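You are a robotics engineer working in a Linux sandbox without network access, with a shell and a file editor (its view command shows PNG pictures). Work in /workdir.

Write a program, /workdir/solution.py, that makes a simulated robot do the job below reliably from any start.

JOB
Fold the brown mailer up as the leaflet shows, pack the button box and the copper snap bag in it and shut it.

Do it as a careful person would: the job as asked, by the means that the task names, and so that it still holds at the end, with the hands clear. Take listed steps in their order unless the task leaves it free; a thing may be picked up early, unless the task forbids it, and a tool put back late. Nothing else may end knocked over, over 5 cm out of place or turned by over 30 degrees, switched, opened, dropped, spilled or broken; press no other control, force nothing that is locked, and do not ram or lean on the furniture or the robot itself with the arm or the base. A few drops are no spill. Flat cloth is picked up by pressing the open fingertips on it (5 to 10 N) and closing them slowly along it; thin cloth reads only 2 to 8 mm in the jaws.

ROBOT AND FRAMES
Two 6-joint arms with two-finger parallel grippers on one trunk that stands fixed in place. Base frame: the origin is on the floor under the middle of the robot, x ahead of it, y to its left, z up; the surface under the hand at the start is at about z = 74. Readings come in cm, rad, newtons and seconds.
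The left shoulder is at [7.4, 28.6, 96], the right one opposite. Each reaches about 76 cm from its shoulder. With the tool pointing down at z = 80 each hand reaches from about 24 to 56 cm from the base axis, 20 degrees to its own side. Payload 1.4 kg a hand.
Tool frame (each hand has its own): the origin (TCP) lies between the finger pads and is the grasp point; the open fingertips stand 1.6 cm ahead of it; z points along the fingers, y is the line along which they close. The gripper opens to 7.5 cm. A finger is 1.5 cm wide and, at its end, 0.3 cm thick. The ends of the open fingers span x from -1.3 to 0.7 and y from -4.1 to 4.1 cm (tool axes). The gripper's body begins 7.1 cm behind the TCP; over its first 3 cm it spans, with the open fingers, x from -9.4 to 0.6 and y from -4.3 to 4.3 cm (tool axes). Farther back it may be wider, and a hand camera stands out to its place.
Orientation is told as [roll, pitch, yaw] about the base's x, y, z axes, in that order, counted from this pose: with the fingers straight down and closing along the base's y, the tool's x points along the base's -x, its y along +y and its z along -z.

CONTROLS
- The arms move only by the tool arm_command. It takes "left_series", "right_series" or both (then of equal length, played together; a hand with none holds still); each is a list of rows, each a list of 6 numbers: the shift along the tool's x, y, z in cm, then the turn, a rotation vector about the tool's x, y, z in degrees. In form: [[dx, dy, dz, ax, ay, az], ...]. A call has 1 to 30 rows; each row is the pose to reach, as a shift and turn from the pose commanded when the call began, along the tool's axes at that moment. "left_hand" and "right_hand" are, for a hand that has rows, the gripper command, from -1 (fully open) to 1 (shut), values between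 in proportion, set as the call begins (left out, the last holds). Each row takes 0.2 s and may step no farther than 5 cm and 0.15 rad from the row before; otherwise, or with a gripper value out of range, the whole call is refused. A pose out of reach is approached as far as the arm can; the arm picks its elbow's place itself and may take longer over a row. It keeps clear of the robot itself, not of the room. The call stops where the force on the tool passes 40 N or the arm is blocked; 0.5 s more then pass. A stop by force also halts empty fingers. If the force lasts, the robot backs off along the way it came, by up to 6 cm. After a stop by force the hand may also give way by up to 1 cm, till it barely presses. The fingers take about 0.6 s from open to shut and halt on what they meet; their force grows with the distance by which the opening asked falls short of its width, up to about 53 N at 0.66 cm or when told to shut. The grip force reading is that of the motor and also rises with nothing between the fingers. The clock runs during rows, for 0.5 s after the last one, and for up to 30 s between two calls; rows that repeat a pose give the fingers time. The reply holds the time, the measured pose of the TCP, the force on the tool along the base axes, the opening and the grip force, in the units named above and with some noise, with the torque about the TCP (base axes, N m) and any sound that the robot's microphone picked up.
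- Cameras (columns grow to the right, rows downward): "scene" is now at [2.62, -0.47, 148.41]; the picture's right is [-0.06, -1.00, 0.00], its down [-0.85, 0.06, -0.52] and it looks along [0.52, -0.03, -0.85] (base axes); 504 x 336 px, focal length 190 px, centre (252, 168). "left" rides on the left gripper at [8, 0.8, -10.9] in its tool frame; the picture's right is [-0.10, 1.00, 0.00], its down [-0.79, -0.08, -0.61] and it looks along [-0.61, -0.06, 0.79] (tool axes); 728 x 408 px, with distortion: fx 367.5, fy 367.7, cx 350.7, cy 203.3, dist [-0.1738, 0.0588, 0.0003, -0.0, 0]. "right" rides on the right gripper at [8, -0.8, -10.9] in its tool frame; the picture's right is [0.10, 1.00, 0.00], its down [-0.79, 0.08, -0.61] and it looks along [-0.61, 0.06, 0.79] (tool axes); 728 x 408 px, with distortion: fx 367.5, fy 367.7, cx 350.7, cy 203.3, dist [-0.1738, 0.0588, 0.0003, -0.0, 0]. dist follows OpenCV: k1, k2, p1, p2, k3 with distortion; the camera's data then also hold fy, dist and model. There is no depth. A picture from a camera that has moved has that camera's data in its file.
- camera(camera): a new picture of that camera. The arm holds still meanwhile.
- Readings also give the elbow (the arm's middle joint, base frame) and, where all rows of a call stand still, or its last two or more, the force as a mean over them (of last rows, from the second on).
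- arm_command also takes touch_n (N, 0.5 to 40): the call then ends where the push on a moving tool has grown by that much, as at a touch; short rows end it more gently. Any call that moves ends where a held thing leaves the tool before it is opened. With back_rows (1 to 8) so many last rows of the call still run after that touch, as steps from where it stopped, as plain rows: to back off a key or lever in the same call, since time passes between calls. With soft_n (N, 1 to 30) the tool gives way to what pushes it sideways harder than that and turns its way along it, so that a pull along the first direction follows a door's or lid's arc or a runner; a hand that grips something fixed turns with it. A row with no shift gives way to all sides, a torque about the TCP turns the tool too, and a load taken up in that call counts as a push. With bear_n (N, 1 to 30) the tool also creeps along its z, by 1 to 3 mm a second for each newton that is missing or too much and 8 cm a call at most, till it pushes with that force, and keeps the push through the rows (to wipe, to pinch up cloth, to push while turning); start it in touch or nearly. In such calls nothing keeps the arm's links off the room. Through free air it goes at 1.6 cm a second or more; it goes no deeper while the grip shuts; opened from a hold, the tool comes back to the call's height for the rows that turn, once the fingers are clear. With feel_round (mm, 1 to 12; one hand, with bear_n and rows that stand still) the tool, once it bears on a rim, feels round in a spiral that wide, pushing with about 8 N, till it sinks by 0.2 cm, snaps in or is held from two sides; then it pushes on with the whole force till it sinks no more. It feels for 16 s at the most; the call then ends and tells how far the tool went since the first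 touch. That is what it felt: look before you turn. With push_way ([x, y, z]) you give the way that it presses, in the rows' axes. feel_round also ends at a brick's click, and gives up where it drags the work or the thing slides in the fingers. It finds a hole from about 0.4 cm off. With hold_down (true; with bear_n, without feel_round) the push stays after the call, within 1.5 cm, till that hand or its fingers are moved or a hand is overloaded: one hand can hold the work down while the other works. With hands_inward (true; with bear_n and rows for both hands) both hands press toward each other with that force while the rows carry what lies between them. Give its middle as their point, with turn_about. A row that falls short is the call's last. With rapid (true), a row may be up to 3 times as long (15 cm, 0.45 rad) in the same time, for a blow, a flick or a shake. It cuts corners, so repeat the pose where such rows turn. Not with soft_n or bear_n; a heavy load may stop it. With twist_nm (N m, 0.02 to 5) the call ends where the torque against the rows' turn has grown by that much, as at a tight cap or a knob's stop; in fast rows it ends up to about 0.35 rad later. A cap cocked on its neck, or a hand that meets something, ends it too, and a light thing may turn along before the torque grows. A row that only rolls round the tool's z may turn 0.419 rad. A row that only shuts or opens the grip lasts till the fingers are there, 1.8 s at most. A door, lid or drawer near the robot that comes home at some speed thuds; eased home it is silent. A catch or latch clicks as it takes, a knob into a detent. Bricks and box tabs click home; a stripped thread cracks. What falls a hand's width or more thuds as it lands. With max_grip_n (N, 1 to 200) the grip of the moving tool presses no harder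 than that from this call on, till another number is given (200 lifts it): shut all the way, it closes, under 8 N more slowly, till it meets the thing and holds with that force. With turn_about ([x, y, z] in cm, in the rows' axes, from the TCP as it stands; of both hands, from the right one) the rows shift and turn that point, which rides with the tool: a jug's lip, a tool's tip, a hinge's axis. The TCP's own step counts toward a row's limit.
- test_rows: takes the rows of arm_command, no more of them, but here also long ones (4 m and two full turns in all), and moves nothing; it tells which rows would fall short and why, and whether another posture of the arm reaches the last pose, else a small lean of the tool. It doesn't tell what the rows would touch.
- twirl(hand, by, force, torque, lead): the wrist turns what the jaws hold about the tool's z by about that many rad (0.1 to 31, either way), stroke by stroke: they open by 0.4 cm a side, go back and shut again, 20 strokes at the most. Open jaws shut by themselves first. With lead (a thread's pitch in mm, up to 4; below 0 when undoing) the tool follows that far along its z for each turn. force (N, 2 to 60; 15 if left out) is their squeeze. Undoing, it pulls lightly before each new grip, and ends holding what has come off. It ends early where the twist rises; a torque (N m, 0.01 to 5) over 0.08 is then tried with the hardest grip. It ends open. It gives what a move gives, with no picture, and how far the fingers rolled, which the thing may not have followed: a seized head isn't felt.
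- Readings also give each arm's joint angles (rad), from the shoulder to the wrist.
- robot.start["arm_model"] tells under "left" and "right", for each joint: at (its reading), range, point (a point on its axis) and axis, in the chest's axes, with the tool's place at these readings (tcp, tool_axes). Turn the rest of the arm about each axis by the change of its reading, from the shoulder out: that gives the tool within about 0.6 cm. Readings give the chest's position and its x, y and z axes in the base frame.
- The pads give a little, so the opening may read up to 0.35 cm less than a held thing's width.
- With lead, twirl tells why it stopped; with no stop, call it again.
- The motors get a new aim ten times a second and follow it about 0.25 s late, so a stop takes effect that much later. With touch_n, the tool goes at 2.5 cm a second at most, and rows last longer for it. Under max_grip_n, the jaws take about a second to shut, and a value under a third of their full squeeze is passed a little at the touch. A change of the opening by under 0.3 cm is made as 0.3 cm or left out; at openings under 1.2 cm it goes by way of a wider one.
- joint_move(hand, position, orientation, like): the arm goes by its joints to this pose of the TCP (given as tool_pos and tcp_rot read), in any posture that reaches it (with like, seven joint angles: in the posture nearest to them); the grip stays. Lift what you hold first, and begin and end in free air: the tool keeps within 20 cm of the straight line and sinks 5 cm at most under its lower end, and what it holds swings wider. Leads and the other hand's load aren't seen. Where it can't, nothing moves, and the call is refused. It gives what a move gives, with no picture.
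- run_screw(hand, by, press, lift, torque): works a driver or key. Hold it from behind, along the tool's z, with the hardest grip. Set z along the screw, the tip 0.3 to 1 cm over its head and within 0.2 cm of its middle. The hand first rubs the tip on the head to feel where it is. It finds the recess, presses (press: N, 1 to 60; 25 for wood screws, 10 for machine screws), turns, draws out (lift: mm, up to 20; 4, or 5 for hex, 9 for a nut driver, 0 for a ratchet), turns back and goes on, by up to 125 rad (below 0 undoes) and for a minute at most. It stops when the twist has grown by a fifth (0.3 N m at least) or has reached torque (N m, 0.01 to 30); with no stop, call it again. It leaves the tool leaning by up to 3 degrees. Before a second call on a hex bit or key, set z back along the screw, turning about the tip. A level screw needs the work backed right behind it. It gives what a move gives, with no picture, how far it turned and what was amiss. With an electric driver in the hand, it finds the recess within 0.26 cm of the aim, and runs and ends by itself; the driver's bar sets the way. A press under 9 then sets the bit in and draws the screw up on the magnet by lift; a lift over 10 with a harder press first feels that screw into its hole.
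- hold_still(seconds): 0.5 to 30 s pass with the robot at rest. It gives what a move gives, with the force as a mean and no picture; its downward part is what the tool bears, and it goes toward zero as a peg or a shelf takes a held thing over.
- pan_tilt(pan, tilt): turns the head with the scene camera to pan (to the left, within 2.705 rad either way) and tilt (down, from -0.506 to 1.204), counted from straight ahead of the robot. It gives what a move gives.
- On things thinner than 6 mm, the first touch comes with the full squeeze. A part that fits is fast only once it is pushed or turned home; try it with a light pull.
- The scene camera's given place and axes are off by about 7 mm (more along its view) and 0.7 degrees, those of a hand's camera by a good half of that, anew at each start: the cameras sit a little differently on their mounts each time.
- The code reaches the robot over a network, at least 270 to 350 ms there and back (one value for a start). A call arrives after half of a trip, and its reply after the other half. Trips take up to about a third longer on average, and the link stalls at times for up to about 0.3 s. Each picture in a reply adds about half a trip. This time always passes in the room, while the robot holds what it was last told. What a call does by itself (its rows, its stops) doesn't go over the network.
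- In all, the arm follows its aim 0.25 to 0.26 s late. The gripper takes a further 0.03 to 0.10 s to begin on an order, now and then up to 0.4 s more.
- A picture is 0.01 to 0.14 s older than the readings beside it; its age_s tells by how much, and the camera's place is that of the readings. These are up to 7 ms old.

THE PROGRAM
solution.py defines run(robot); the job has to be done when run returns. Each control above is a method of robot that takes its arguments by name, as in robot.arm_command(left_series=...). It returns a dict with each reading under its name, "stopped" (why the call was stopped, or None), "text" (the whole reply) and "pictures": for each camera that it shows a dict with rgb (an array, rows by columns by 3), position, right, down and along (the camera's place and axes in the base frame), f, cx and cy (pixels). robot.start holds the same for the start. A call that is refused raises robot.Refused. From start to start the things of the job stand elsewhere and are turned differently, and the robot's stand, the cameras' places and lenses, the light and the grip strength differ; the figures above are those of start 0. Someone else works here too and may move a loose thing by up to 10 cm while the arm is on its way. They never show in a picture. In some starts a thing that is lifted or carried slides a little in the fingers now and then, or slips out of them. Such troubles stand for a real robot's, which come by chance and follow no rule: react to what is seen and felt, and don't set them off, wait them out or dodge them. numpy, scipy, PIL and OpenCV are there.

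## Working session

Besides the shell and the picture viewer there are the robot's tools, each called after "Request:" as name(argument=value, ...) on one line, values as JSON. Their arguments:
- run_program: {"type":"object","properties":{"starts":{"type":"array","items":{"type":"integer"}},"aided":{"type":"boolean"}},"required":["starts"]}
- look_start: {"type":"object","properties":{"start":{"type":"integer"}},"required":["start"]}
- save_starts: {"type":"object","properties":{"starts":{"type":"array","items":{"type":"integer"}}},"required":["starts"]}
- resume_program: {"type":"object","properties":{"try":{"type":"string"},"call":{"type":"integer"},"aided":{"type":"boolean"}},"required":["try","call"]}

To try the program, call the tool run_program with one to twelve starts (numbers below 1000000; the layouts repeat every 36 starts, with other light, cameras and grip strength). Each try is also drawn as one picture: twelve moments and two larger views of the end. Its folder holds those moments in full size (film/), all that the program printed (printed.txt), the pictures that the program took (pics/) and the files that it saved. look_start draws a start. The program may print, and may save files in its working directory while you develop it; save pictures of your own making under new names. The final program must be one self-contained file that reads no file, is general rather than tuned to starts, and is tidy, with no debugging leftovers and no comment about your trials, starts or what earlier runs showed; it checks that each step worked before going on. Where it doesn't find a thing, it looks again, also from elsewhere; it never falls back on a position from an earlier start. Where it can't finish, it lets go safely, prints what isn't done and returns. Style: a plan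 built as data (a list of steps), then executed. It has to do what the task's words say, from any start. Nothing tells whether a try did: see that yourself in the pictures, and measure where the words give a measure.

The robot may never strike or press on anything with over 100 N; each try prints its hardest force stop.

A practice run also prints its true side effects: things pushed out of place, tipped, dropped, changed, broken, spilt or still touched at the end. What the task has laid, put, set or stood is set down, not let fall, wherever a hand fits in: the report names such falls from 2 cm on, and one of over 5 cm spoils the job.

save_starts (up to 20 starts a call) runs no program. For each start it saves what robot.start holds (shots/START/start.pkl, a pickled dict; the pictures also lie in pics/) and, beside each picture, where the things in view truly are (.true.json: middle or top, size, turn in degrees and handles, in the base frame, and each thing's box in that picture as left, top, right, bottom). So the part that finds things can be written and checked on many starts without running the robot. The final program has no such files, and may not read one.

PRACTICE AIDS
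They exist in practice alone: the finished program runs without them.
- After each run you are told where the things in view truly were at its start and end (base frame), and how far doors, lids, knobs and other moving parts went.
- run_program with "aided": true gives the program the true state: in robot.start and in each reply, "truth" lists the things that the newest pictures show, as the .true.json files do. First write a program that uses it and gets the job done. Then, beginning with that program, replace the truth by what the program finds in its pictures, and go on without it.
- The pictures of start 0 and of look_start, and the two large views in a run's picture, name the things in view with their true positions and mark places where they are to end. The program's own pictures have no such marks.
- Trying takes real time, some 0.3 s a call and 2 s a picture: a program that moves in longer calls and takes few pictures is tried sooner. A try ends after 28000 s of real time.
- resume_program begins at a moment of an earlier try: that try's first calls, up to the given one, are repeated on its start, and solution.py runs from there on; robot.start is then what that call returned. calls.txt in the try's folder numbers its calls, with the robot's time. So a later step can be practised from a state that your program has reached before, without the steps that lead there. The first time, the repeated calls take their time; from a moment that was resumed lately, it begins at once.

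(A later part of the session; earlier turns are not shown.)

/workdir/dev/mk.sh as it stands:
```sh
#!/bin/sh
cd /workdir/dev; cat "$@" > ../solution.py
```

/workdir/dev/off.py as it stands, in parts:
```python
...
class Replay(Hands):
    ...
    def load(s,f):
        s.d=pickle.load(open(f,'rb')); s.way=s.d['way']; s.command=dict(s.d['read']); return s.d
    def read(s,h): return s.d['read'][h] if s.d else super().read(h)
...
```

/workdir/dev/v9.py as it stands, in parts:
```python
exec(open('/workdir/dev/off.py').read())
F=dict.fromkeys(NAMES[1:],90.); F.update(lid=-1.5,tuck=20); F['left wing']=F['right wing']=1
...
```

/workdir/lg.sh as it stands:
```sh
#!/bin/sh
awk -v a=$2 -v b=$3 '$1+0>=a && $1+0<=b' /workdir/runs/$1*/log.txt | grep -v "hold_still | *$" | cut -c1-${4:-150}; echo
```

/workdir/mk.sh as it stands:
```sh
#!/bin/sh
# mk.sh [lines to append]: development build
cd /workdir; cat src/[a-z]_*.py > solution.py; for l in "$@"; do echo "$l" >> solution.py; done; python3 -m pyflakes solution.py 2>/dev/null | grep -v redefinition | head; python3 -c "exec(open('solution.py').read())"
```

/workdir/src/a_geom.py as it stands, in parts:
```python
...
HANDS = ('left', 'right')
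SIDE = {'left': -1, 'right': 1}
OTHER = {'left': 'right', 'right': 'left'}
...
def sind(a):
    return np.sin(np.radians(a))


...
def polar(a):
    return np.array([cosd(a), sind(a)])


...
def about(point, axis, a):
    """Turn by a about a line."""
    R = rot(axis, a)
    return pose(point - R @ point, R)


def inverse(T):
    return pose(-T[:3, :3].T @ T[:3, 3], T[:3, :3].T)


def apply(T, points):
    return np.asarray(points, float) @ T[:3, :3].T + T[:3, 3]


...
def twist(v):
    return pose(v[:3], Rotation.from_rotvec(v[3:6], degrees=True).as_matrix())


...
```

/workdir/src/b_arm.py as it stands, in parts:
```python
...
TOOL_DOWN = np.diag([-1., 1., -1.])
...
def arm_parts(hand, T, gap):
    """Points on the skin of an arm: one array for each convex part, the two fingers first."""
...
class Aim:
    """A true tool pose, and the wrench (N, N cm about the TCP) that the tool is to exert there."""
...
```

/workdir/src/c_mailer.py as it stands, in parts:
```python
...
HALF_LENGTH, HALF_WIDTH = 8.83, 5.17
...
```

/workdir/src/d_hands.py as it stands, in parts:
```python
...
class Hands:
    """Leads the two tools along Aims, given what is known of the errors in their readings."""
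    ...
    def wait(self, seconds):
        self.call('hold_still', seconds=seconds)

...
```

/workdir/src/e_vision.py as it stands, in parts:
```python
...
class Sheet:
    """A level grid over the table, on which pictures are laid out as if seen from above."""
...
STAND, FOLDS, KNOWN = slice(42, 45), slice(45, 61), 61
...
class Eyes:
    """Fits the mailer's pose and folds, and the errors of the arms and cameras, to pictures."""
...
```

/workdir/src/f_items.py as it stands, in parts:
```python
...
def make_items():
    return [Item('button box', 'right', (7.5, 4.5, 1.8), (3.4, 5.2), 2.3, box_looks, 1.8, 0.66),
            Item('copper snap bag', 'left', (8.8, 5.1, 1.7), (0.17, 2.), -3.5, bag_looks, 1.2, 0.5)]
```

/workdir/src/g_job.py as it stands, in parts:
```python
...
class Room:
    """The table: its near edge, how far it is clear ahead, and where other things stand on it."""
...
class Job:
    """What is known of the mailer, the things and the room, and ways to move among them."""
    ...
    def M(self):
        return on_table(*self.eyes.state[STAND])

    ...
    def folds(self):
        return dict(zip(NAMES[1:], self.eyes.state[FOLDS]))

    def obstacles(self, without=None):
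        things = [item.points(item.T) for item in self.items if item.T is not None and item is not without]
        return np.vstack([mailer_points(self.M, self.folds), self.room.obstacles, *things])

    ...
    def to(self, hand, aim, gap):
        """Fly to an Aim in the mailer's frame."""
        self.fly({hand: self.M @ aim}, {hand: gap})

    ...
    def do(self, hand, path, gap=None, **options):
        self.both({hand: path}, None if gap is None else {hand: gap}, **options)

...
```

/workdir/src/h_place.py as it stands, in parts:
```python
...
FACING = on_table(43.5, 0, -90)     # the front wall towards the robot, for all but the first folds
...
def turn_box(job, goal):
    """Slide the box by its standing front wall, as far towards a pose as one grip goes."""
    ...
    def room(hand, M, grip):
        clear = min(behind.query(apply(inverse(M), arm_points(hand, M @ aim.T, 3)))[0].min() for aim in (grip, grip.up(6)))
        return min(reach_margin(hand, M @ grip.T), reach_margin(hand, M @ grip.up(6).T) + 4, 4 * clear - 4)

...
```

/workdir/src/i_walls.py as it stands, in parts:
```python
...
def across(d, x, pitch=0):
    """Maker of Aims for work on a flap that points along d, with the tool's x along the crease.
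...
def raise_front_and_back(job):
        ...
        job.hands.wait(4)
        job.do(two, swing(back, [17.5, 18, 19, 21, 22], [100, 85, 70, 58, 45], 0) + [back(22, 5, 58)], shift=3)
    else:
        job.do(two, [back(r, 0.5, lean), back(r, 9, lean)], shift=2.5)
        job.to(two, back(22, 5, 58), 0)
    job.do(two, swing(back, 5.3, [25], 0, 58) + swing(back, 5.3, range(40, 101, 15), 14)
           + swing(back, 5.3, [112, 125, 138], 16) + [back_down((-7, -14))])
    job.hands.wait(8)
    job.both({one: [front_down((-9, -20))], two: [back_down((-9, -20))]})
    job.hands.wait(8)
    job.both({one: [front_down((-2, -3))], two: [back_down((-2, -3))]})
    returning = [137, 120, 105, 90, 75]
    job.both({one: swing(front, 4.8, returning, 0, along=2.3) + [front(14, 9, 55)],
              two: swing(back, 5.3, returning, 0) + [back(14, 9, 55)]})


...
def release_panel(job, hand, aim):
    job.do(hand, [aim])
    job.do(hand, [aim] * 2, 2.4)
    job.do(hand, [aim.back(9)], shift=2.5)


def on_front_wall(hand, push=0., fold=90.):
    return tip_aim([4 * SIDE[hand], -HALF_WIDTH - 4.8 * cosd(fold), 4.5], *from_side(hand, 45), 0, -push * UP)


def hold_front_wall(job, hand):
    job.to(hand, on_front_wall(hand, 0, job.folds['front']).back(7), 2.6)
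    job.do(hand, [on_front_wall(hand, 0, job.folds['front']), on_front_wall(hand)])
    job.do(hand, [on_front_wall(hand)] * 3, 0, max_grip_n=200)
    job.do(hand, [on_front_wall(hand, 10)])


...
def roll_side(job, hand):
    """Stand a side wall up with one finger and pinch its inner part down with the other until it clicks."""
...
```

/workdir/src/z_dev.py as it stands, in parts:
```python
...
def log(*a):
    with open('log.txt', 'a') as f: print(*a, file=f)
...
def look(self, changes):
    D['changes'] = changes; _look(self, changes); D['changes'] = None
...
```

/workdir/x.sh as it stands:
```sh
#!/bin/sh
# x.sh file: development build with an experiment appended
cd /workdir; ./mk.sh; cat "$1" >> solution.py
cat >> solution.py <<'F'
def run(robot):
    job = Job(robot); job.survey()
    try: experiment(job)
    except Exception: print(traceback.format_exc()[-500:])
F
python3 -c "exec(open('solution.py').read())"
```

```bash
cd /workdir; cat dev/dry.py; ./lg.sh 089_start3 100 106 190; grep -n "^105 \|^111 " runs/089_start3/calls.txt runs/089_start12/calls.txt; ls runs/089_start3/film
```

```text
__name__='x'; exec(open('/workdir/dev/v5.py').read())
class Mock:
    class Refused(Exception): pass
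    def __init__(s): s.T={h:PARKED[h].T for h in HANDS}; s.g={h:7.5 for h in HANDS}; s.t=0; s.worst=99; s.hold=None; s.start=s.rep()
    def rep(s):
        r=dict(t=s.t,text='',stopped=None)
        for h in HANDS: r[h+'_tool_pos']=s.T[h][:3,3]; r[h+'_tcp_rot']=Rotation.from_matrix(s.T[h][:3,:3]@TOOL_DOWN).as_euler('xyz'); r[h+'_finger_gap']=s.g[h]
        return r
    def hold_still(s,seconds): s.t+=seconds; return s.rep()
    def arm_command(s,**k):
        for h in HANDS:
            if h+'_series' in k:
                rows=k[h+'_series']; n=len(rows); assert n<=30; P=[np.eye(4)]+[twist(np.array(r)) for r in rows]
                for a,b in zip(P,P[1:]): d=untwist(inverse(a)@b); assert np.linalg.norm(d[:3])<5 and np.linalg.norm(d[3:])<8.59; s.worst=min(s.worst,reach_margin(h,s.T[h]@b))
                s.T[h]=s.T[h]@P[-1]
                if h+'_hand' in k: s.g[h]=max(3.75*(1-k[h+'_hand']),4.8*(k.get('max_grip_n')==18))
        s.t+=.2*n+.8; return s.rep()
for s in map(int,sys.argv[1:]):
    J=mkjob(s); J.room.far=min(J.room.far,J.room.edge+43); R=Mock(); J.hands=Hands(R); J.eyes.take=lambda c:None
    def setf(**k):
        for n,v in k.items():
            for i,m in enumerate(NAMES[1:]):
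                if m.replace(' ','_').endswith(n): J.eyes.state[45+i]=v
    def go(f,*a,**k):
        R.worst=99; t=R.t; c=time.time(); f(J,*a); J.fly(LOOKOUT); print(f.__name__,[getattr(x,'name',x) for x in a if not isinstance(x,np.ndarray)],'margin %.0f t %.0f cpu %.1f'%(R.worst,R.t-t,time.time()-c),J.eyes.state[STAND]); setf(**k)
    for it in J.items:
        it.seek=lambda *a,it=it:(it.T,.9)
        if not lies_clear(J,it): go(move_aside,it); print(it.T[:2,3],lies_clear(J,it))
    go(lay_sideways); go(lift_flap,'tuck',tuck=20); go(lift_flap,'front',front=20); go(raise_front_and_back,front=86,back=86); go(turn_box,FACING)
    go(fold_ears,'left'); go(fold_ears,'right',ear=85); go(crease_side,'right',right_outer=54,right_top=30,right_inner=30); go(roll_side,'right',right_outer=90,right_top=90,right_inner=90)
    go(crease_side,'left',left_outer=54,left_top=30,left_inner=30); go(roll_side,'left',outer=90,top=90,inner=90)
    for it in J.items: go(pack,it)
    go(fold_right_wing_and_tuck,tuck=55,right_wing=90); go(fold_left_wing,wing=90); go(shut_lid,lid=88,tuck=90); go(press_lid); print(R.t)
100 236 l13 -1.6,14.2,9.8 e-1.6,0.2,0.8 g0.0 F2 r13 -2.0,-14.1,10.3 e-2.0,-0.1,1.3 g0.0 F6 | fr=89 ba=87 li=0 Lbaea=-11 Lfrea=-13 Rbaea=-11 Rfrea=-13 M=35.8,-4.0,-6.0 
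101 240 l16 -8.3,24.3,26.8 e-2.1,1.5,0.6 g0.0 F3 r16 -4.2,-15.8,26.8 e-1.3,-1.6,0.6 g0.0 F2 |  
106 248 l20 -2.8,-5.4,8.9 e1.2,-0.1,-0.7 g3.0 F3 | fr=88 ba=136 tu=-25 M=34.8,-2.5,-6.0 

runs/089_start3/calls.txt:105:105 242.9 s hold_still
runs/089_start3/calls.txt:111:111 262.2 s arm_command
runs/089_start12/calls.txt:105:105 258.2 s arm_command
runs/089_start12/calls.txt:111:111 268.1 s hold_still
00_0s.png
01_21s.png
02_48s.png
03_77s.png
04_103s.png
05_123s.png
06_163s.png
07_202s.png
08_255s.png
09_303s.png
10_348s.png
11_372s.png
```

```bash
cd /workdir; cat > dev/st.py <<'E'
exec(open('/workdir/dev/off.py').read())
class Mock:
    class Refused(Exception): pass
    def __init__(s,T): s.T=dict(T); s.g={h:0 for h in HANDS}; s.t=0; s.worst=99; s.start=s.rep(); s.trace=[]
    def rep(s):
        r=dict(t=s.t,text='',stopped=None)
        for h in HANDS: r[h+'_tool_pos']=s.T[h][:3,3]; r[h+'_tcp_rot']=Rotation.from_matrix(s.T[h][:3,:3]@TOOL_DOWN).as_euler('xyz'); r[h+'_finger_gap']=s.g[h]
        return r
    def hold_still(s,seconds): s.t+=seconds; return s.rep()
    def arm_command(s,**k):
        for h in HANDS:
            if h+'_series' in k:
                rows=k[h+'_series']; n=len(rows); P=[twist(np.array(r)) for r in rows]
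                s.trace.append((h,[s.T[h]@b for b in P])); s.T[h]=s.T[h]@P[-1]
                if h+'_hand' in k: s.g[h]=max(3.75*(1-k[h+'_hand']),4.8*(k.get('max_grip_n')==18))
        s.t+=.2*n+.8; return s.rep()
def state(run,call):
    t=float([l for l in open(glob.glob(f'/workdir/runs/{run}')[0]+'/calls.txt') if l.startswith(f'{call} ')][0].split()[1])
    fs=[f for f in glob.glob('/workdir/dev/states/*') if abs(float(os.path.basename(f).split('_')[0])-t)<.06]
    S=[S for S in (pickle.load(open(f,'rb')) for f in sorted(fs,key=os.path.getmtime)) if S['D']['calls']==call][-1]
    J=Job.__new__(Job); J.hands=Hands(Mock(S['H']['command'])); vars(J.hands).update(S['H']); J.hands.goal={h:Aim(**a) for h,a in S['goal'].items()}
    J.eyes=Eyes.__new__(Eyes); vars(J.eyes).update(S['E']); J.eyes.hands=J.hands; J.items=make_items(); J.load=None; J.pressed=S['pressed']
    J.room=Room.__new__(Room); vars(J.room).update(S['room']); J.room.sheet=Sheet([50,0],np.array([35,75]),1)
    for i,s in zip(J.items,S['items']): vars(i).update(s)
    J.D=S['D']; return J
E
cat > dev/w1.py <<'E'
exec(open('/workdir/dev/st.py').read())
for run,c in (('089_start3',105),('089_start12',111)):
    J=state(run,c); M=J.M.copy(); pts=J.obstacles(); tree=cKDTree(pts); print(J.eyes.state[STAND], {k:round(v) for k,v in J.folds.items() if abs(v)>3})
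    turn_box(J,FACING)
    h,path=J.hands.robot.trace[0]
    for T in path:
        d=[tree.query(p)[0].min() for p in arm_parts(h,T,3)]
        print(h,apply(inverse(M),T[:3,3]),np.array(d))
E
python3 dev/w1.py
```

```text
[35.8  -4.01 -6.05] {'front': 89, 'back': 87, 'tuck': 14, 'left back ear': -11, 'left front ear': -13, 'right back ear': -11, 'right front ear': -13}
left [-5.9  22.31 29.58] [18.49 16.57 22.26 25.48 29.03 30.41 34.18 35.17 27.61]
left [-5.78 22.31 31.22] [19.15 17.33 23.57 26.76 30.11 31.72 35.54 36.68 27.59]
left [-5.77 22.33 32.82] [19.92 18.21 24.89 28.06 31.24 33.05 36.91 37.82 27.57]
left [-5.86 22.36 34.37] [20.77 19.17 26.21 29.37 32.39 34.37 38.28 38.8  27.55]
left [-6.04 22.42 35.88] [21.69 20.2  27.51 30.65 33.56 35.68 39.65 39.62 27.53]
left [-4.68 20.76 35.05] [19.89 18.38 25.77 28.94 31.77 34.01 38.07 38.12 27.4 ]
left [-3.71 19.16 34.03] [18.02 16.51 23.94 27.2  29.78 32.02 36.43 36.51 27.28]
left [-2.84 17.44 32.91] [16.   14.5  22.02 25.34 27.58 30.03 34.72 34.7  27.18]
left [-2.08 15.62 31.67] [13.84 12.34 19.97 23.35 25.27 27.94 32.92 32.92 27.1 ]
left [-1.45 13.71 30.33] [11.54 10.06 17.88 21.27 22.86 25.77 31.02 31.06 27.05]
left [-0.96 11.71 28.87] [ 9.12  7.68 15.77 19.1  20.38 23.52 29.05 29.14 27.02]
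left [-0.62  9.65 27.31] [ 6.59  5.26 13.69 16.87 17.86 21.21 27.04 27.17 27.01]
left [-0.44  7.55 25.64] [ 3.98  2.89 11.56 14.68 15.33 18.97 25.05 25.12 26.39]
left [-0.42  5.42 23.87] [ 1.31  1.62  9.38 12.41 12.89 16.88 23.12 22.95 25.73]
left [-0.58  3.29 21.99] [ 0.31  3.19  7.16 10.2  10.73 15.03 21.28 20.81 24.6 ]
left [-0.91  1.16 20.02] [ 1.09  4.98  4.97  8.11  8.84 13.59 19.33 18.72 23.43]
left [-1.41 -0.92 17.95] [ 1.86  6.84  2.89  6.5   7.54 12.63 17.27 16.7  21.78]
left [-2.08 -2.95 15.8 ] [ 3.31  8.3   3.05  5.95  7.26 12.12 15.49 14.83 19.95]
left [-2.93 -4.91 13.56] [ 5.71  6.11  4.99  6.73  8.35 12.42 14.17 13.09 18.2 ]
left [-3.93 -6.77 11.24] [ 3.46  4.74  7.11  8.46  9.91 13.31 13.14 11.58 16.58]
[ 37.43   4.6  177.86] {'front': 87, 'back': 86, 'tuck': 13, 'left back ear': -10, 'left front ear': -8, 'right back ear': -10, 'right front ear': -8}
right [ 4.22 24.23 28.67] [17.66 19.38 21.98 25.65 26.91 29.84 34.12 35.19 26.26]
right [ 4.1  24.23 30.31] [18.3  19.92 23.34 26.87 28.17 31.17 35.46 36.68 26.24]
right [ 4.07 24.26 31.91] [19.07 20.58 24.71 28.13 29.47 32.47 36.82 37.78 26.23]
right [ 4.14 24.32 33.47] [19.94 21.35 26.1  29.4  30.79 33.78 38.18 38.73 26.22]
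right [ 4.16 24.38 35.  ] [20.87 22.19 27.48 30.68 32.04 35.11 39.53 39.51 26.21]
right [ 3.28 22.86 34.47] [19.33 20.68 26.11 29.27 32.45 33.45 38.29 38.16 26.23]
right [ 2.35 21.4  33.82] [17.77 19.16 24.68 27.81 30.93 31.89 36.98 36.75 26.23]
right [ 1.49 19.84 33.06] [16.06 17.49 23.12 26.21 29.27 30.21 35.54 35.24 26.25]
right [ 0.72 18.19 32.18] [14.22 15.69 21.46 24.5  27.48 28.44 33.99 33.64 26.29]
right [ 0.05 16.45 31.18] [12.25 13.76 19.7  22.69 25.57 26.61 32.35 31.82 26.34]
right [-0.52 14.64 30.06] [10.16 11.7  17.88 20.81 23.52 24.75 30.63 30.05 26.4 ]
right [-0.97 12.76 28.82] [ 7.98  9.54 16.01 18.9  21.2  22.89 28.86 28.21 26.46]
right [-1.3  10.84 27.47] [ 5.72  7.27 14.07 16.98 18.83 20.98 27.06 26.26 26.5 ]
right [-1.51  8.88 26.01] [ 3.49  4.92 12.15 15.03 16.43 19.09 25.28 24.22 25.43]
right [-1.59  6.89 24.43] [ 1.55  2.51 10.11 13.05 13.98 17.3  23.53 22.13 23.54]
right [-1.55  4.89 22.74] [ 2.14  0.36  8.08 11.   11.62 15.68 21.87 19.98 21.41]
right [-1.39  2.88 20.95] [ 3.84  0.33  6.11  8.94  9.51 14.33 20.07 17.73 19.26]
right [-1.13  0.85 19.06] [ 5.68  1.49  4.01  7.18  7.73 13.37 18.35 15.36 17.16]
right [-0.81 -1.23 17.06] [ 7.62  2.4   2.67  6.09  6.57 12.94 16.58 12.9  14.89]
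right [-0.67 -3.62 14.96] [ 7.49  4.45  4.06  6.28  6.6  12.94 15.05 10.19 12.47]
right [ 0.34 -5.16 12.08] [ 4.69  4.64  5.68  7.13  7.73 12.8  13.12  7.42 10.73]
right [ 1.9  -6.01  9.88] [ 3.04  2.36  7.    8.18  9.61 13.09 12.07  5.86 10.06]
```

```bash
cd /workdir; cat > dev/x4.py <<'E'
def experiment(job):
    hand='right'
    side, start = across(SIDE[hand] * X, -Y, 31), job.folds[f'{hand} outer']
    def behind(wall, lean, radius=4.8, push=0., back=0.):
        point = [HALF_LENGTH, 0.15] + radius * polar(wall) + 0.2 * polar(wall - 90) + back * polar(90 - lean)
        return side(*point, lean, -2.5, 0.8, push * polar(wall + 90))
    def astride(lean, gap, depth, down=0):
        return side(*[9, 6.3] - depth * polar(90 - lean), lean, -gap / 2, 0.8, (0,-down))
    hold_front_wall(job, OTHER[hand])
    job.to(hand, behind(start - 8, 126 - start, back=6), 5)
    job.do(hand, [behind(start - 8, 126 - start)] + [behind(wall, 118 - wall, push=2) for wall in np.linspace(start, 91, 5)])
    job.do(hand, [behind(91, 0, 4.6, 1), astride(-16, 5, 1.8)])
    for gap, depth in ((3.8, 2.6), (2.8, 3)):
        job.do(hand, [astride(-16, gap, depth)] * 2, gap)
    job.do(hand, [astride(-16, 1.9, 3)] * 4, 0, max_grip_n=25)
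    c=job.hands.clicks
    for grip,down,last,depth in ((25,0,-20,3),(25,0,-30,3),(25,10,-20,3),(25,0,-20,2),(40,0,-20,3),(200,0,-20,3),(200,10,-30,3)):
        log('#',grip,down,last,depth)
        job.do(hand, [astride(0, 1, depth)]*2, 0, max_grip_n=grip)
        for lean in (last/2, last):
            job.do(hand, [astride(lean, 1 - depth * sind(lean), depth, down)])
        if job.hands.clicks>c: break
E
./x.sh dev/x4.py
```

```text
(no output)
```

Request:
resume_program(try="089_start24", call=224, aided=true)

```text
start 24: the program ran to its end; ended at 547 s after 31 calls; force stops 0; side effects: order box front is still touched; order box right side is still touched; order box right inner is still touched; picture: runs/090_start24/film.png
truly, at the start (base frame, cm): brown mailer middle [45.8, -5.1, 74.1], turned -87.0 degrees; button box middle [59.3, -34.9, 74.9], turned 127.0 degrees; brown mailer inside top [46.2, -5.1, 74.3], turned -87.0 degrees; copper snap bag middle [69.8, 17.9, 74.9], turned -75.0 degrees; knurled mast rod middle [41.5, -61.0, 81.0], turned -90.0 degrees; plain mast rod middle [41.5, -66.5, 81.0], turned -90.0 degrees; peg block middle [41.5, -66.0, 75.2], turned -90.0 degrees; teal thread cone middle [51.5, -59.2, 79.6], turned 120.0 degrees; black thumb nut middle [41.5, -71.5, 76.1], turned -90.0 degrees; orange thread cone middle [51.5, -68.5, 79.6], turned -20.0 degrees; purple thread cone middle [61.0, -59.2, 79.6], turned 50.0 degrees; yellow thread cone middle [61.0, -68.5, 79.6], turned -90.0 degrees; brown mailer left inner wall middle [44.8, 13.4, 74.1], turned to -0.0 degrees (shut 90.0, open 0.0); brown mailer right inner wall middle [46.7, -23.7, 74.1], turned to -0.0 degrees (shut 90.0, open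 0.0); brown mailer left wall top middle [45.0, 10.2, 74.1], turned to -0.0 degrees (shut 90.0, open 0.0); brown mailer right wall top middle [46.6, -20.4, 74.1], turned to -0.0 degrees (shut 90.0, open 0.0)
truly, at the end (base frame, cm): brown mailer middle [43.9, -0.6, 74.1], turned -91.0 degrees; button box middle [59.3, -34.9, 74.9], turned 127.0 degrees; brown mailer inside top [44.3, -0.6, 74.3], turned -91.0 degrees; copper snap bag middle [69.8, 17.9, 74.9], turned -75.0 degrees; brown mailer right inner wall middle [43.7, -8.8, 77.5], turned to 106.9 degrees (shut 90.0, open 0.0); brown mailer right outer wall middle [43.7, -9.4, 77.2], turned to 90.5 degrees (shut 90.0, open 0.0); brown mailer right wall top middle [43.7, -9.1, 80.4], turned to 73.3 degrees (shut 90.0, open 0.0); brown mailer right front ear middle [40.9, -9.1, 77.0], turned to 89.9 degrees (shut 90.0, open 0.0); brown mailer left front ear middle [41.2, 8.1, 77.0], turned to 84.1 degrees (shut 90.0, open 0.0); brown mailer right back ear middle [47.1, -9.2, 77.4], turned to 90.0 degrees (shut 90.0, open 0.0); brown mailer front wall middle [38.8, -0.5, 77.2], turned to 90.8 degrees (shut 90.0, open 0.0); brown mailer left back ear middle [47.4, 8.1, 77.4], turned to 83.7 degrees (shut 90.0, open 0.0); brown mailer left outer wall middle [44.1, 11.3, 74.2], turned to 0.9 degrees (shut 90.0, open 0.0); brown mailer right lid wing middle [50.6, -10.7, 85.1], turned to 1.3 degrees (shut 90.0, open 0.0); brown mailer back wall middle [49.5, -0.7, 77.2], turned to 81.0 degrees (shut 90.0, open 0.0); brown mailer left wall top middle [44.1, 14.7, 74.2], turned to 0.1 degrees (shut 90.0, open 0.0)
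truly, parts that move: brown mailer left inner wall turns from 90 (shut) to 0 (open) degrees: -0 at the start, -0 to -0 on the way, -0 at the end; brown mailer right inner wall turns from 90 (shut) to 0 (open) degrees: -0 at the start, -0 to 121.4 on the way, 106.9 at the end; brown mailer left wall top turns from 90 (shut) to 0 (open) degrees: -0 at the start, -0 to 0.1 on the way, 0.1 at the end; brown mailer right wall top turns from 90 (shut) to 0 (open) degrees: -0 at the start, -0 to 73.3 on the way, 73.3 at the end; brown mailer left front ear turns from 90 (shut) to 0 (open) degrees: -0 at the start, -28.9 to 144.6 on the way, 84.1 at the end; brown mailer right front ear turns from 90 (shut) to 0 (open) degrees: -0 at the start, -28.9 to 146.4 on the way, 89.9 at the end; brown mailer right outer wall turns from 90 (shut) to 0 (open) degrees: -0 at the start, -0 to 90.5 on the way, 90.5 at the end; brown mailer front wall turns from 90 (shut) to 0 (open) degrees: 0 at the start, 0 to 148.9 on the way, 90.8 at the end
```

```bash
cd /workdir; cut -c1-150 runs/090_start24/log.txt | tail -n +6
```

```text
230 503 r14 9.5,-1.3,5.5 e2.7,-0.5,-0.6 g5.0 F4 | ba=80 Rou=90 Rbaea=90 Rfrea=90 
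231 506 r8 9.3,-1.0,4.5 e2.2,-0.2,0.6 g5.0 F6 | Rou=88 Rto=51 Rin=87 Rbaea=89 Rfrea=89 
232 507 r2 7.8,-0.4,3.7 e-0.1,0.4,0.4 g3.8 F5 | Rto=56 Rin=98 
233 509 r2 8.4,-0.5,3.8 e-0.1,0.3,0.8 g2.8 F1 | Rou=89 Rto=59 Rin=106 
234 510 r4 8.7,-0.4,3.6 e-0.2,0.4,0.4 g1.5 F3 | Rou=90 Rto=61 Rin=119 Rbaea=90 Rfrea=90 
# 25 0 -20 3
235 512 r4 7.7,-0.2,3.8 e-0.8,0.6,0.5 g0.9 F5 | Rto=60 
236 514 r2 8.9,-0.5,3.6 e0.1,0.3,0.4 g1.1 F7 | Rto=66 Rin=114 
237 516 r2 9.0,-0.5,3.9 e-0.1,0.3,0.7 g1.6 F8 |  
# 25 0 -30 3
238 517 r5 7.4,-0.1,4.0 e-1.1,0.7,0.7 g0.9 F7 | Rto=60 Rin=119 M=43.1,-0.7,-90.0 
239 519 r3 9.3,-0.6,3.7 e0.3,0.2,0.6 g1.3 F8 | Rto=68 Rin=112 M=43.2,-0.7,-90.0 
240 521 r3 9.0,-0.5,3.9 e-0.4,0.3,0.8 g1.8 F10 | ba=81  row 3 (row 3: the arm would meet the other arm; short by 0.2 cm
# 25 10 -20 3
241 523 r7 6.6,0.1,4.6 e-1.9,0.9,1.3 g1.0 F3 | Rto=57 Rin=121 M=43.1,-0.7,-91.0 
242 525 r3 8.6,-0.6,3.4 e-0.2,0.2,0.2 g0.9 F15 | Rto=61 Rin=119 
243 527 r2 8.6,-0.4,3.6 e-0.5,0.4,0.4 g1.4 F16 | Rto=69 Rin=111 
# 25 0 -20 2
244 529 r5 7.5,-0.4,4.3 e-1.0,0.4,0.0 g1.0 F10 | fr=91 Rto=59 Rin=120 M=42.8,-1.0,-92.0 
245 531 r2 9.0,-1.1,3.7 e0.3,-0.3,-0.5 g0.9 F7 | Rto=60 M=42.8,-1.1,-92.0 
246 532 r2 8.8,-0.9,4.2 e-0.1,-0.1,0.0 g1.2 F8 | Lou=2 Rto=66 Rin=114 M=42.9,-1.0,-91.0 
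# 40 0 -20 3
247 534 r5 7.5,-0.6,4.1 e-1.0,0.2,0.8 g0.9 F7 | Lou=1 Rto=59 Rin=120 M=42.8,-1.1,-91.0 
248 535 r2 8.9,-0.8,3.6 e0.1,-0.0,0.4 g0.9 F8 | Rto=61 Rin=119 M=42.9,-1.0,-91.0 
249 537 r2 8.8,-0.8,3.9 e-0.3,0.0,0.8 g1.2 F10 | Rto=69 Rin=111 M=43.0,-0.9,-90.0 
# 200 0 -20 3
250 539 r5 7.5,-0.4,4.1 e-1.0,0.4,0.8 g0.9 F7 | Rto=58 Rin=121 M=43.0,-1.0,-91.0 
251 540 r2 8.8,-0.7,3.6 e0.0,0.1,0.4 g0.8 F10 | Rto=60 Rin=119 
252 542 r2 8.6,-0.6,4.1 e-0.4,0.2,1.0 g1.1 F15 | Lou=3 Rto=67 Rin=113 M=43.1,-0.9,-90.0 
# 200 10 -30 3
253 543 r5 7.4,-0.3,4.1 e-1.1,0.5,0.8 g0.9 F8 | Lou=1 Rto=58 Rin=121 M=43.1,-1.0,-91.0 
254 545 r4 9.0,-0.9,3.3 e0.1,-0.1,0.1 g1.0 F21 | Rto=65 Rin=115 M=43.1,-0.9,-91.0 
255 547 r3 9.1,-0.6,3.4 e-0.4,0.2,0.3 g1.8 F22 | Rto=73 Rin=107 
```

```bash
cd /workdir; cat > dev/x4.py <<'E'
def crease_side(job, hand, R, last, lean1):
    side, holder, hinge = across(SIDE[hand] * X, -Y, 22), OTHER[hand], np.array([HALF_LENGTH, 0.15])
    tipped = about(SIDE[holder] * HALF_LENGTH * X, SIDE[holder] * Y, 5) @ on_front_wall(holder)

    def at(wall, inner, moment=8., radius=2.6):
        arm = radius * polar(wall + inner)
        point = 6.1 * polar(wall) + 0.67 * polar(wall + 0.8 * inner) + arm + 0.45 * polar(wall + inner - 90)
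        lever = point if wall < 90 else arm
        return side(*hinge + point, 55, 0, 1, moment * lever[::-1] * [-1, 1] / (lever @ lever))
    def over(top, moment=10.):
        arm = (R + 0.67) * polar(90 + top)
        force = moment / (R + 0.67) * (polar(180 + top) if top < 80 else np.array([-0.15, -1]))
        return side(*hinge + [0, 6.1] + arm + 0.4 * polar(top), np.interp(top, [60, 110], [55, lean1]), 0, 1, force)

    hold_front_wall(job, holder)
    job.to(hand, side(25, 7, 55, 0, 1), 0)
    job.do(holder, [tipped])
    job.do(hand, [side(23.5, 0.8, 55, 0, 1), side(20.3, 0.8, 55, 0, 1)], shift=1.2)
    job.do(holder, [on_front_wall(holder, 10)])
    job.do(hand, [at(wall, 15, 8, np.interp(wall, [24, 72], [4.5, R])) for wall in range(0, 86, 12)])
    for top in (15, 40, 65, 90, 110, last):
        job.do(hand, [over(top)])
    job.hands.wait(3)
    job.do(hand, [over(95, 0), at(90, 80, 0), at(75, 70, 0), at(60, 60, 0), at(45, 40, 0), side(21, 12, 55, 0, 1)], shift=2.5)
    release_panel(job, holder, on_front_wall(holder))
def experiment(job):
    for hand, a in (('right', (1.5, 130, 30)), ('left', (2, 130, 40))):
        log('#', hand)
        crease_side(job, hand, *a); job.look({}); roll_side(job, hand); job.look({})
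E
./x.sh dev/x4.py
```

```text
(no output)
```

Request:
resume_program(try="089_start24", call=183, aided=true)

```text
start 24: the program ran to its end; ended at 578 s after 90 calls; force stops 0; side effects: none; picture: runs/091_start24/film.png
truly, at the start (base frame, cm): brown mailer middle [45.8, -5.1, 74.1], turned -87.0 degrees; button box middle [59.3, -34.9, 74.9], turned 127.0 degrees; brown mailer inside top [46.2, -5.1, 74.3], turned -87.0 degrees; copper snap bag middle [69.8, 17.9, 74.9], turned -75.0 degrees; knurled mast rod middle [41.5, -61.0, 81.0], turned -90.0 degrees; plain mast rod middle [41.5, -66.5, 81.0], turned -90.0 degrees; peg block middle [41.5, -66.0, 75.2], turned -90.0 degrees; teal thread cone middle [51.5, -59.2, 79.6], turned 120.0 degrees; black thumb nut middle [41.5, -71.5, 76.1], turned -90.0 degrees; orange thread cone middle [51.5, -68.5, 79.6], turned -20.0 degrees; purple thread cone middle [61.0, -59.2, 79.6], turned 50.0 degrees; yellow thread cone middle [61.0, -68.5, 79.6], turned -90.0 degrees; brown mailer left inner wall middle [44.8, 13.4, 74.1], turned to -0.0 degrees (shut 90.0, open 0.0); brown mailer right inner wall middle [46.7, -23.7, 74.1], turned to -0.0 degrees (shut 90.0, open 0.0); brown mailer left wall top middle [45.0, 10.2, 74.1], turned to -0.0 degrees (shut 90.0, open 0.0); brown mailer right wall top middle [46.6, -20.4, 74.1], turned to -0.0 degrees (shut 90.0, open 0.0)
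truly, at the end (base frame, cm): brown mailer middle [44.2, -0.8, 74.1], turned -89.0 degrees; button box middle [59.3, -34.9, 74.9], turned 127.0 degrees; brown mailer inside top [44.6, -0.8, 74.3], turned -89.0 degrees; copper snap bag middle [69.8, 17.9, 74.9], turned -75.0 degrees; brown mailer right inner wall middle [44.3, -12.5, 80.8], turned to 59.8 degrees (shut 90.0, open 0.0); brown mailer right lid wing middle [49.8, -10.7, 85.2], turned to 1.2 degrees (shut 90.0, open 0.0); brown mailer left lid wing middle [49.6, 9.2, 85.2], turned to 1.2 degrees (shut 90.0, open 0.0); brown mailer tuck flap middle [49.2, -0.7, 92.8], turned to 19.2 degrees (shut 90.0, open 0.0); brown mailer right wall top middle [44.4, -14.5, 78.3], turned to 35.5 degrees (shut 90.0, open 0.0); brown mailer left wall top middle [44.2, 7.7, 80.2], turned to 91.4 degrees (shut 90.0, open 0.0); brown mailer right front ear middle [41.3, -9.5, 77.1], turned to 85.4 degrees (shut 90.0, open 0.0); brown mailer right outer wall middle [44.3, -12.0, 76.1], turned to 38.9 degrees (shut 90.0, open 0.0); brown mailer left outer wall middle [44.2, 8.1, 77.2], turned to 89.5 degrees (shut 90.0, open 0.0); brown mailer left inner wall middle [44.2, 7.3, 77.3], turned to 87.9 degrees (shut 90.0, open 0.0); brown mailer lid middle [49.8, -0.7, 85.2], turned to -0.2 degrees (shut 90.0, open 0.0); brown mailer right back ear middle [47.3, -9.6, 77.1], turned to 82.4 degrees (shut 90.0, open 0.0)
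truly, parts that move: brown mailer left inner wall turns from 90 (shut) to 0 (open) degrees: -0 at the start, -0 to 115.6 on the way, 87.9 at the end; brown mailer right inner wall turns from 90 (shut) to 0 (open) degrees: -0 at the start, -0 to 119.1 on the way, 59.8 at the end; brown mailer left wall top turns from 90 (shut) to 0 (open) degrees: -0 at the start, -0 to 95.5 on the way, 91.4 at the end; brown mailer right wall top turns from 90 (shut) to 0 (open) degrees: -0 at the start, -0 to 71.2 on the way, 35.5 at the end; brown mailer left front ear turns from 90 (shut) to 0 (open) degrees: -0 at the start, -28.9 to 144.6 on the way, 89.4 at the end; brown mailer right front ear turns from 90 (shut) to 0 (open) degrees: -0 at the start, -28.9 to 146.4 on the way, 85.4 at the end; brown mailer right outer wall turns from 90 (shut) to 0 (open) degrees: -0 at the start, -0 to 90.5 on the way, 38.9 at the end; brown mailer front wall turns from 90 (shut) to 0 (open) degrees: 0 at the start, 0 to 148.9 on the way, 88.6 at the end
```

```bash
cd /workdir; cut -c1-150 runs/091_start24/log.txt | grep -v "| *$" | grep "#\|to=\|in=\|click"
```

```text
# right
191 420 l3 -4.8,-5.5,3.7 e-0.8,-0.4,-0.8 g0.2 F14 | fr=92 Lou=1 Rou=6 Rto=3 Rin=3 M=42.9,0.0,-91.0 
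192 424 r15 9.9,-0.6,8.8 e0.3,0.4,0.4 g0.0 F3 | ba=81 Rou=83 Rto=5 Rin=4 Rbaea=88 Rfrea=89 Rwi=1 
193 426 r2 8.3,-1.3,8.5 e-0.4,-0.3,0.0 g0.0 F6 | Rou=90 Rto=11 Rin=8 Rbaea=90 Rfrea=90 
194 427 r1 7.7,-1.3,8.1 e-0.1,-0.3,-0.0 g0.0 F7 | Rto=26 Rin=11 
195 428 r1 7.0,-1.2,7.3 e-0.0,-0.2,-0.3 g0.0 F7 | Rto=58 
196 429 r3 7.1,-1.4,6.6 e0.5,-0.4,-0.0 g0.0 F6 | Rto=66 Rin=20 
197 430 r2 6.2,-1.1,6.3 e-0.4,-0.1,0.4 g0.0 F5 | Rto=67 Rin=33 
198 432 r1 6.0,-1.0,5.7 e-0.9,-0.0,0.5 g0.0 F6 | fr=91 Rto=68 Rin=57 M=43.0,0.0,-91.0 
199 436 hold_still | Rto=69 Rin=62 M=42.9,0.0,-91.0 
200 440 r16 20.1,-1.8,13.3 e-0.9,-0.8,1.3 g0.0 F4 | fr=92 Rto=39 Rin=33 Rfrea=87 
213 467 r14 9.7,-1.6,5.5 e3.0,-0.8,-0.6 g5.0 F5 | ba=80 Rou=90 Rto=47 Rin=38 Rbaea=90 Rfrea=90 
214 470 r8 9.0,-0.8,4.8 e1.9,-0.0,0.9 g5.0 F6 | Rto=64 Rin=69 
215 471 r2 7.5,-0.2,4.0 e-0.4,0.6,0.7 g3.8 F4 | Rto=65 Rin=83 
216 472 r2 8.1,-0.2,3.8 e-0.4,0.6,0.8 g2.8 F5 | ba=81 Rto=66 Rin=95 
217 474 r4 8.7,-0.2,3.9 e-0.2,0.6,0.8 g1.4 F4 | Rto=65 Rin=115 
218 476 r3 7.7,-0.1,4.2 e-0.8,0.7,0.9 g0.9 F2 | Rto=60 Rin=119 
219 478 r4 9.6,-0.5,4.1 e0.5,0.3,1.0 g1.6 F8 | Rto=71 Rin=109 
220 479 r4 7.4,-0.3,3.6 e-1.3,0.5,0.3 g3.1 F5 | Rou=89 Rto=58 Rin=100 Rbaea=89 Rfrea=89 
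221 481 r4 8.1,-1.4,11.4 e0.6,-0.6,0.3 g3.0 F3 | Rou=52 Rto=40 Rin=65 Rbaea=80 Rfrea=86 
# left
230 496 r6 3.3,-4.2,4.9 e-0.7,1.0,0.4 g2.6 F3 | fr=88 ba=82 Rou=54 Rto=43 Rin=74 Rbaea=83 
231 498 r3 3.6,-4.9,4.9 e-0.4,0.3,0.4 g0.2 F3 | fr=89 ba=81 Rou=50 Rto=42 Rin=72 Rbaea=80 M=43.3,-1.0,-91.0 
234 504 r3 3.8,-4.7,5.8 e-0.6,0.5,0.9 g0.2 F3 | Rou=49 Rto=41 Rin=71 M=43.2,-1.2,-90.0 
236 508 r3 4.2,-5.0,4.5 e0.2,0.2,-0.0 g0.2 F15 | fr=90 Lou=6 Lto=3 Lin=3 Rou=48 Rin=70 Rfrea=86 M=43.3,-1.2,-91.0 
237 512 l15 -9.7,-0.7,9.2 e-0.2,0.3,0.3 g0.0 F3 | Lou=83 Lto=6 Lin=4 Lbaea=88 Lfrea=89 
238 513 l2 -8.2,-1.3,8.9 e0.4,-0.3,-0.1 g0.0 F5 | Lou=90 Lto=9 Lin=6 Lbaea=90 Lfrea=90 
239 514 l2 -7.5,-1.3,8.5 e-0.1,-0.3,-0.0 g0.0 F7 | Lto=20 Lin=11 
240 515 l2 -6.5,-1.3,7.5 e0.0,-0.3,-0.2 g0.0 F6 | Lto=54 
241 516 l2 -6.2,-1.2,6.5 e-0.1,-0.2,-0.1 g0.0 F3 | Lto=77 Lin=13 
242 518 l2 -5.9,-1.2,5.9 e0.2,-0.2,0.2 g0.0 F3 | Lto=82 Lin=26 
243 519 l1 -5.8,-1.2,5.3 e0.8,-0.2,0.4 g0.0 F6 | Lto=85 Lin=40 
244 523 hold_still | Lto=90 Lin=38 Lbaea=89 
245 526 l14 -20.2,-2.2,13.0 e0.8,-1.2,1.0 g0.0 F3 | ba=83 Lto=50 Lin=19 Lfrea=86 
246 528 r2 3.2,-4.8,5.2 e-0.8,0.4,0.7 g0.2 F4 | Rin=69 M=43.2,-0.8,-91.0 
247 529 r2 3.6,-4.9,4.9 e-0.4,0.3,0.4 g2.5 F1 | fr=89 Lfrea=85 Rou=47 Rto=40 Rin=68 M=43.2,-0.9,-90.0 
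248 531 r4 10.5,-6.0,11.2 e0.2,-0.8,0.3 g2.5 F4 | Lou=47 Rou=41 Rto=36 Rin=60 Rfrea=85 M=43.1,-1.0,-90.0 
254 541 r6 3.1,-4.1,5.2 e-0.9,1.1,0.7 g2.6 F2 | fr=88 ba=86 Lfrea=84 Rou=60 Rto=41 Rin=77 Rbaea=96 Rfrea=86 
255 542 r3 3.4,-4.7,5.2 e-0.6,0.5,0.7 g0.2 F3 | fr=89 ba=85 Lfrea=85 Rou=52 Rin=71 Rbaea=82 M=43.5,-1.0,-90.0 
257 550 l28 -17.6,-2.5,8.2 e0.5,-1.7,1.6 g5.0 F5 | Rin=70 Rfrea=85 
258 554 l14 -9.9,-1.7,5.2 e-3.2,-0.9,-0.9 g5.0 F6 | Lou=90 Lto=64 Lin=22 Lbaea=90 Lfrea=90 Rou=50 Rto=40 
259 556 l8 -9.1,-1.0,4.8 e-2.0,-0.2,0.9 g5.0 F7 | fr=88 ba=84 Lto=93 Lin=37 
260 558 l2 -7.5,-0.4,4.2 e0.4,0.4,1.0 g3.8 F5 | Lto=95 Lin=48 Rin=69 
261 559 l2 -8.1,-0.3,4.0 e0.4,0.5,1.0 g2.8 F4 | Lto=96 Lin=62 Rou=49 Rin=68 
262 561 l4 -8.4,-0.3,4.1 e0.5,0.5,0.9 g1.7 F7 | Lto=70 Lin=103 Lbaea=91 Lfrea=91 
263 562 l3 -7.8,-0.1,4.3 e0.7,0.7,1.0 g0.9 F4 | Lto=64 Lin=116 Lbaea=90 Lfrea=90 
264 564 l4 -9.6,-0.6,4.0 e-0.5,0.2,0.9 g1.6 F9 | Lto=93 Lin=88  click
265 566 l4 -8.1,-0.6,3.2 e0.6,0.2,-0.0 g3.0 F3 | Lto=91 Lbaea=89 Lfrea=89 Rin=67 Rbaea=84 
268 571 r2 3.6,-4.7,5.2 e-0.4,0.5,0.7 g2.5 F2 | Rou=48 Rin=65 
269 572 r4 10.5,-6.2,11.1 e0.2,-1.0,0.3 g2.5 F3 | Rou=39 Rto=36 Rin=60 M=43.4,-1.1,-89.0 
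```

```bash
cd /workdir; for r in 089_start24 089_start9 089_start22; do echo $r; grep -o "^[0-9]* [0-9]* \|^# .*\| ba=[0-9-]*\| fr=[0-9-]*" runs/$r/log.txt | tr -d '\n' | sed 's/#/\n#/g' | sed -E 's/([0-9]+ [0-9]+ )+ / /g' | sed -n 5,16p | cut -c1-330; done; ./lg.sh 089_start24 140 161 170
```

```text
089_start24
# lift the tuck flap50 103 51 106 52 108 53 111 54 112 55 114 56 118 60 120 
# lift the front wall fr=1065 132 66 134 67 138 71 140 
# lift the front wall fr= fr=1877 155 78 158 82 161 
# fold the front and back walls up fr= fr= fr= ba= fr=145 ba= ba= fr=146 ba= ba= fr= fr= fr=145 ba= fr=89 ba=8799 230 103 233 
# turn the box to face the robot fr=90 ba= ba= fr=89110 246 111 251 115 254 
# turn the box to face the robot fr=88 ba= fr=89121 268 122 270 123 273 127 276 
# turn the box to face the robot fr= fr=88 ba= fr= fr=89134 292 135 295 139 298 
# fold the left ears in fr=91 ba= ba= fr= fr=89156 344 157 348 161 351 
# fold the right ears in fr= ba= fr= fr=88 ba=83178 397 179 401 183 404 
# fold the right wall up fr= fr= ba= fr=87196 435 197 437 198 440 202 443 
# roll the right wall in fr=90 ba= fr=91 ba= fr= fr= fr= fr=89219 480 220 483 224 486 
# roll the right wall in fr= ba= fr=89240 520 241 521 242 525 246 528 
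089_start9
# lift the tuck flap52 114 53 117 54 119 55 122 56 124 57 126 58 129 62 132 
# lift the front wall fr=1467 144 68 146 69 149 73 152 
# fold the front and back walls up fr= fr= fr= fr= fr=143 ba= ba= ba= ba= ba= fr= fr=148 ba= fr=146 ba= fr=88 ba=8790 220 94 223 
# turn the box to face the robot fr=90 ba= fr=89 ba= fr= fr=88 ba=84101 237 102 242 106 245 
# turn the box to face the robot fr= fr=87 ba= fr=88112 259 113 260 114 263 118 266 
# fold the left ears in fr= ba= fr=89 ba=83135 311 136 315 140 317 
# fold the right ears in fr= ba= ba= fr=89157 363 158 367 162 370 
# fold the right wall up fr= fr= ba= ba= fr=89175 400 176 402 177 405 181 408 
# roll the right wall in fr= ba= ba=88195 438 196 440 197 441 198 443 199 446 203 449 
# fold the left wall up204 451 205 453 206 455 207 456 208 459 209 460 210 463 211 464 212 469 213 473 214 476 215 477 216 479 217 480 218 484 222 486 
# roll the left wall in ba=89236 516 237 518 238 519 239 521 240 524 244 527 
# pack the button box      259 564 263 567 
089_start22
# lift the front wall fr=1456 127 57 129 58 133 62 136 
# fold the front and back walls up fr= fr= fr= fr= fr=144 ba= ba= ba= ba= ba= fr= fr=148 ba= fr=144 ba= fr=88 ba=8779 206 83 209 
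# turn the box to face the robot fr=90 ba= ba= fr=88 ba=8490 222 91 227 95 230 
# turn the box to face the robot fr= fr=89 ba= fr=88102 246 103 248 107 251 
# fold the left ears in fr=91 ba= ba= fr=89124 298 125 301 129 304 
# fold the right ears in fr=90 ba= ba= fr=89 ba=84145 349 146 350 147 355 151 358 
# fold the right wall up fr= fr= fr= ba= fr=88164 389 165 391 166 394 170 397 
# roll the right wall in fr=90 ba= ba= ba= ba=88185 430 186 432 187 433 188 434 189 438 193 441 
# fold the left wall up fr=91202 462 203 466 204 469 205 471 206 472 207 474 208 477 212 480 
# roll the left wall in fr= ba= ba= ba=89226 511 227 513 228 514 229 516 230 519 234 522 
# turn the box to face the robot235 525 236 527 237 528 238 532 239 534 240 535 241 536 242 540 246 543 
# pack the button box      262 581 266 584 
140 301 r9 8.0,-4.3,9.1 e-1.0,1.0,-0.3 g2.6 F3 |  
141 303 r6 3.9,-4.8,4.3 e-0.1,0.4,-0.2 g2.6 F6 |  
142 305 r3 4.1,-5.4,4.3 e0.1,-0.2,-0.2 g0.2 F4 | fr=91 ba=81 M=42.8,0.1,-90.0 
143 306 r2 4.4,-5.3,4.0 e0.4,-0.2,-0.5 g0.2 F14 |  
144 310 l17 -13.7,-7.0,7.7 e0.7,1.3,0.7 g0.0 F3 |  
145 312 l5 -11.8,-7.0,2.1 e-0.1,0.4,-0.3 g0.0 F4 | Lfrea=-10 
146 315 l10 -6.2,-2.5,2.1 e-0.3,0.2,-0.3 g0.0 F6 | Lfrea=145 
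148 323 l8 -14.7,-2.7,5.2 e0.3,-0.7,0.2 g0.0 F4 | Lfrea=84 
149 327 l14 -14.6,8.5,6.7 e-0.2,-0.2,-0.3 g0.0 F6 |  
150 329 l5 -12.1,8.2,2.0 e-0.4,0.4,-0.4 g0.0 F4 | Lbaea=-10 
151 331 l10 -6.8,4.0,2.5 e-1.0,0.9,0.1 g0.0 F7 | ba=83 Lbaea=143 Lwi=2 M=42.9,-0.1,-91.0 
152 337 hold_still | Lbaea=144 M=43.0,-0.1,-91.0 
153 340 l8 -14.7,1.1,5.2 e0.3,-0.9,0.2 g0.0 F5 | Lbaea=84 Lwi=1 
154 341 r3 3.8,-4.9,4.9 e-0.2,0.2,0.4 g0.2 F2 | fr=90 M=43.1,0.0,-91.0 
155 343 r2 4.0,-5.0,4.6 e0.0,0.2,0.1 g2.4 F2 | fr=89 
156 344 r4 10.8,-6.2,10.8 e0.5,-1.0,-0.0 g2.4 F2 |  
157 348 l15 -20.3,-15.9,26.7 e-1.9,-4.1,0.5 g0.0 F2 r15 20.3,-13.4,26.4 e1.6,-1.7,0.3 g0.0 F3 |  
```

```bash
cd /workdir; for r in 089_start24 089_start9 089_start0; do echo $r; python3 - $r <<'E'
import re,sys
out=''
for l in open(f'/workdir/runs/{sys.argv[1]}/log.txt'):
    if l[0]=='#': out+='\n'+l[2:22].strip()+':'
    m=re.search(r' ba=(-?\d+)',l)
    if m: out+=f' {l.split()[0]}:{m[1]}'
print('\n'.join(x for x in out.split('\n') if x[-1:]!=':')[:700])
E
done
```

```text
089_start24

fold the front and b: 90:100 91:101 92:52 93:141 94:146 97:143 98:87
turn the box to face: 106:86 107:85
turn the box to face: 119:83
turn the box to face: 131:82
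fold the left ears i: 142:81 151:83
fold the right ears: 173:84 177:83
fold the right wall: 192:81
roll the right wall: 205:80 210:81
roll the right wall: 230:80
roll the right wall: 252:79 255:80
roll the right wall: 274:79 278:80
roll the right wall: 296:79 300:80
roll the right wall: 318:79 322:80
089_start9

fold the front and b: 81:100 82:101 83:53 84:142 85:145 87:146 88:144 89:87
turn the box to face: 97:86 98:85 100:84
turn the box to face: 110:82
fold the left ears i: 132:84 134:83
fold the right ears: 154:84 155:83
fold the right wall: 171:82 172:83
roll the right wall: 190:84 194:88
roll the left wall i: 235:89
fold the right wing: 285:90
shut the lid: 324:91 327:90
press the lid home: 337:91
089_start0

fold the front and b: 101:2 102:105 103:106 104:56 105:143 106:145 110:86
turn the box to face: 118:84 119:82
turn the box to face: 130:81 131:80
fold the left ears i: 151:82 153:85 154:84 155:83
fold the right ears: 164:82 173:84
fold the right wall: 186:82 192:81
roll the right wall: 205:80 208:79 209:80 211:81
roll the right wall: 227:80 230:79 234:80
roll the right wall: 249:79 252:78 255:79
roll the right wall: 274:78 278:79
roll the right wall: 296:78 299:79
roll the right wall: 318:78 322:79
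turn the box to face: 338:78
```

```bash
cd /workdir; sed -i 's/^    job.both({one: \[front_down((-9, -20))\], two: \[back_down((-9, -20))\]})$/&\n    job.hands.wait(30)\n    job.hands.wait(22)/' src/i_walls.py; grep -n -A4 "front_down((-9" src/i_walls.py; ./mk.sh "STOP_STAGE = 5"
```

```text
77:    job.both({one: [front_down((-9, -20))], two: [back_down((-9, -20))]})
78-    job.hands.wait(30)
79-    job.hands.wait(22)
80-    job.hands.wait(8)
81-    job.both({one: [front_down((-2, -3))], two: [back_down((-2, -3))]})
```

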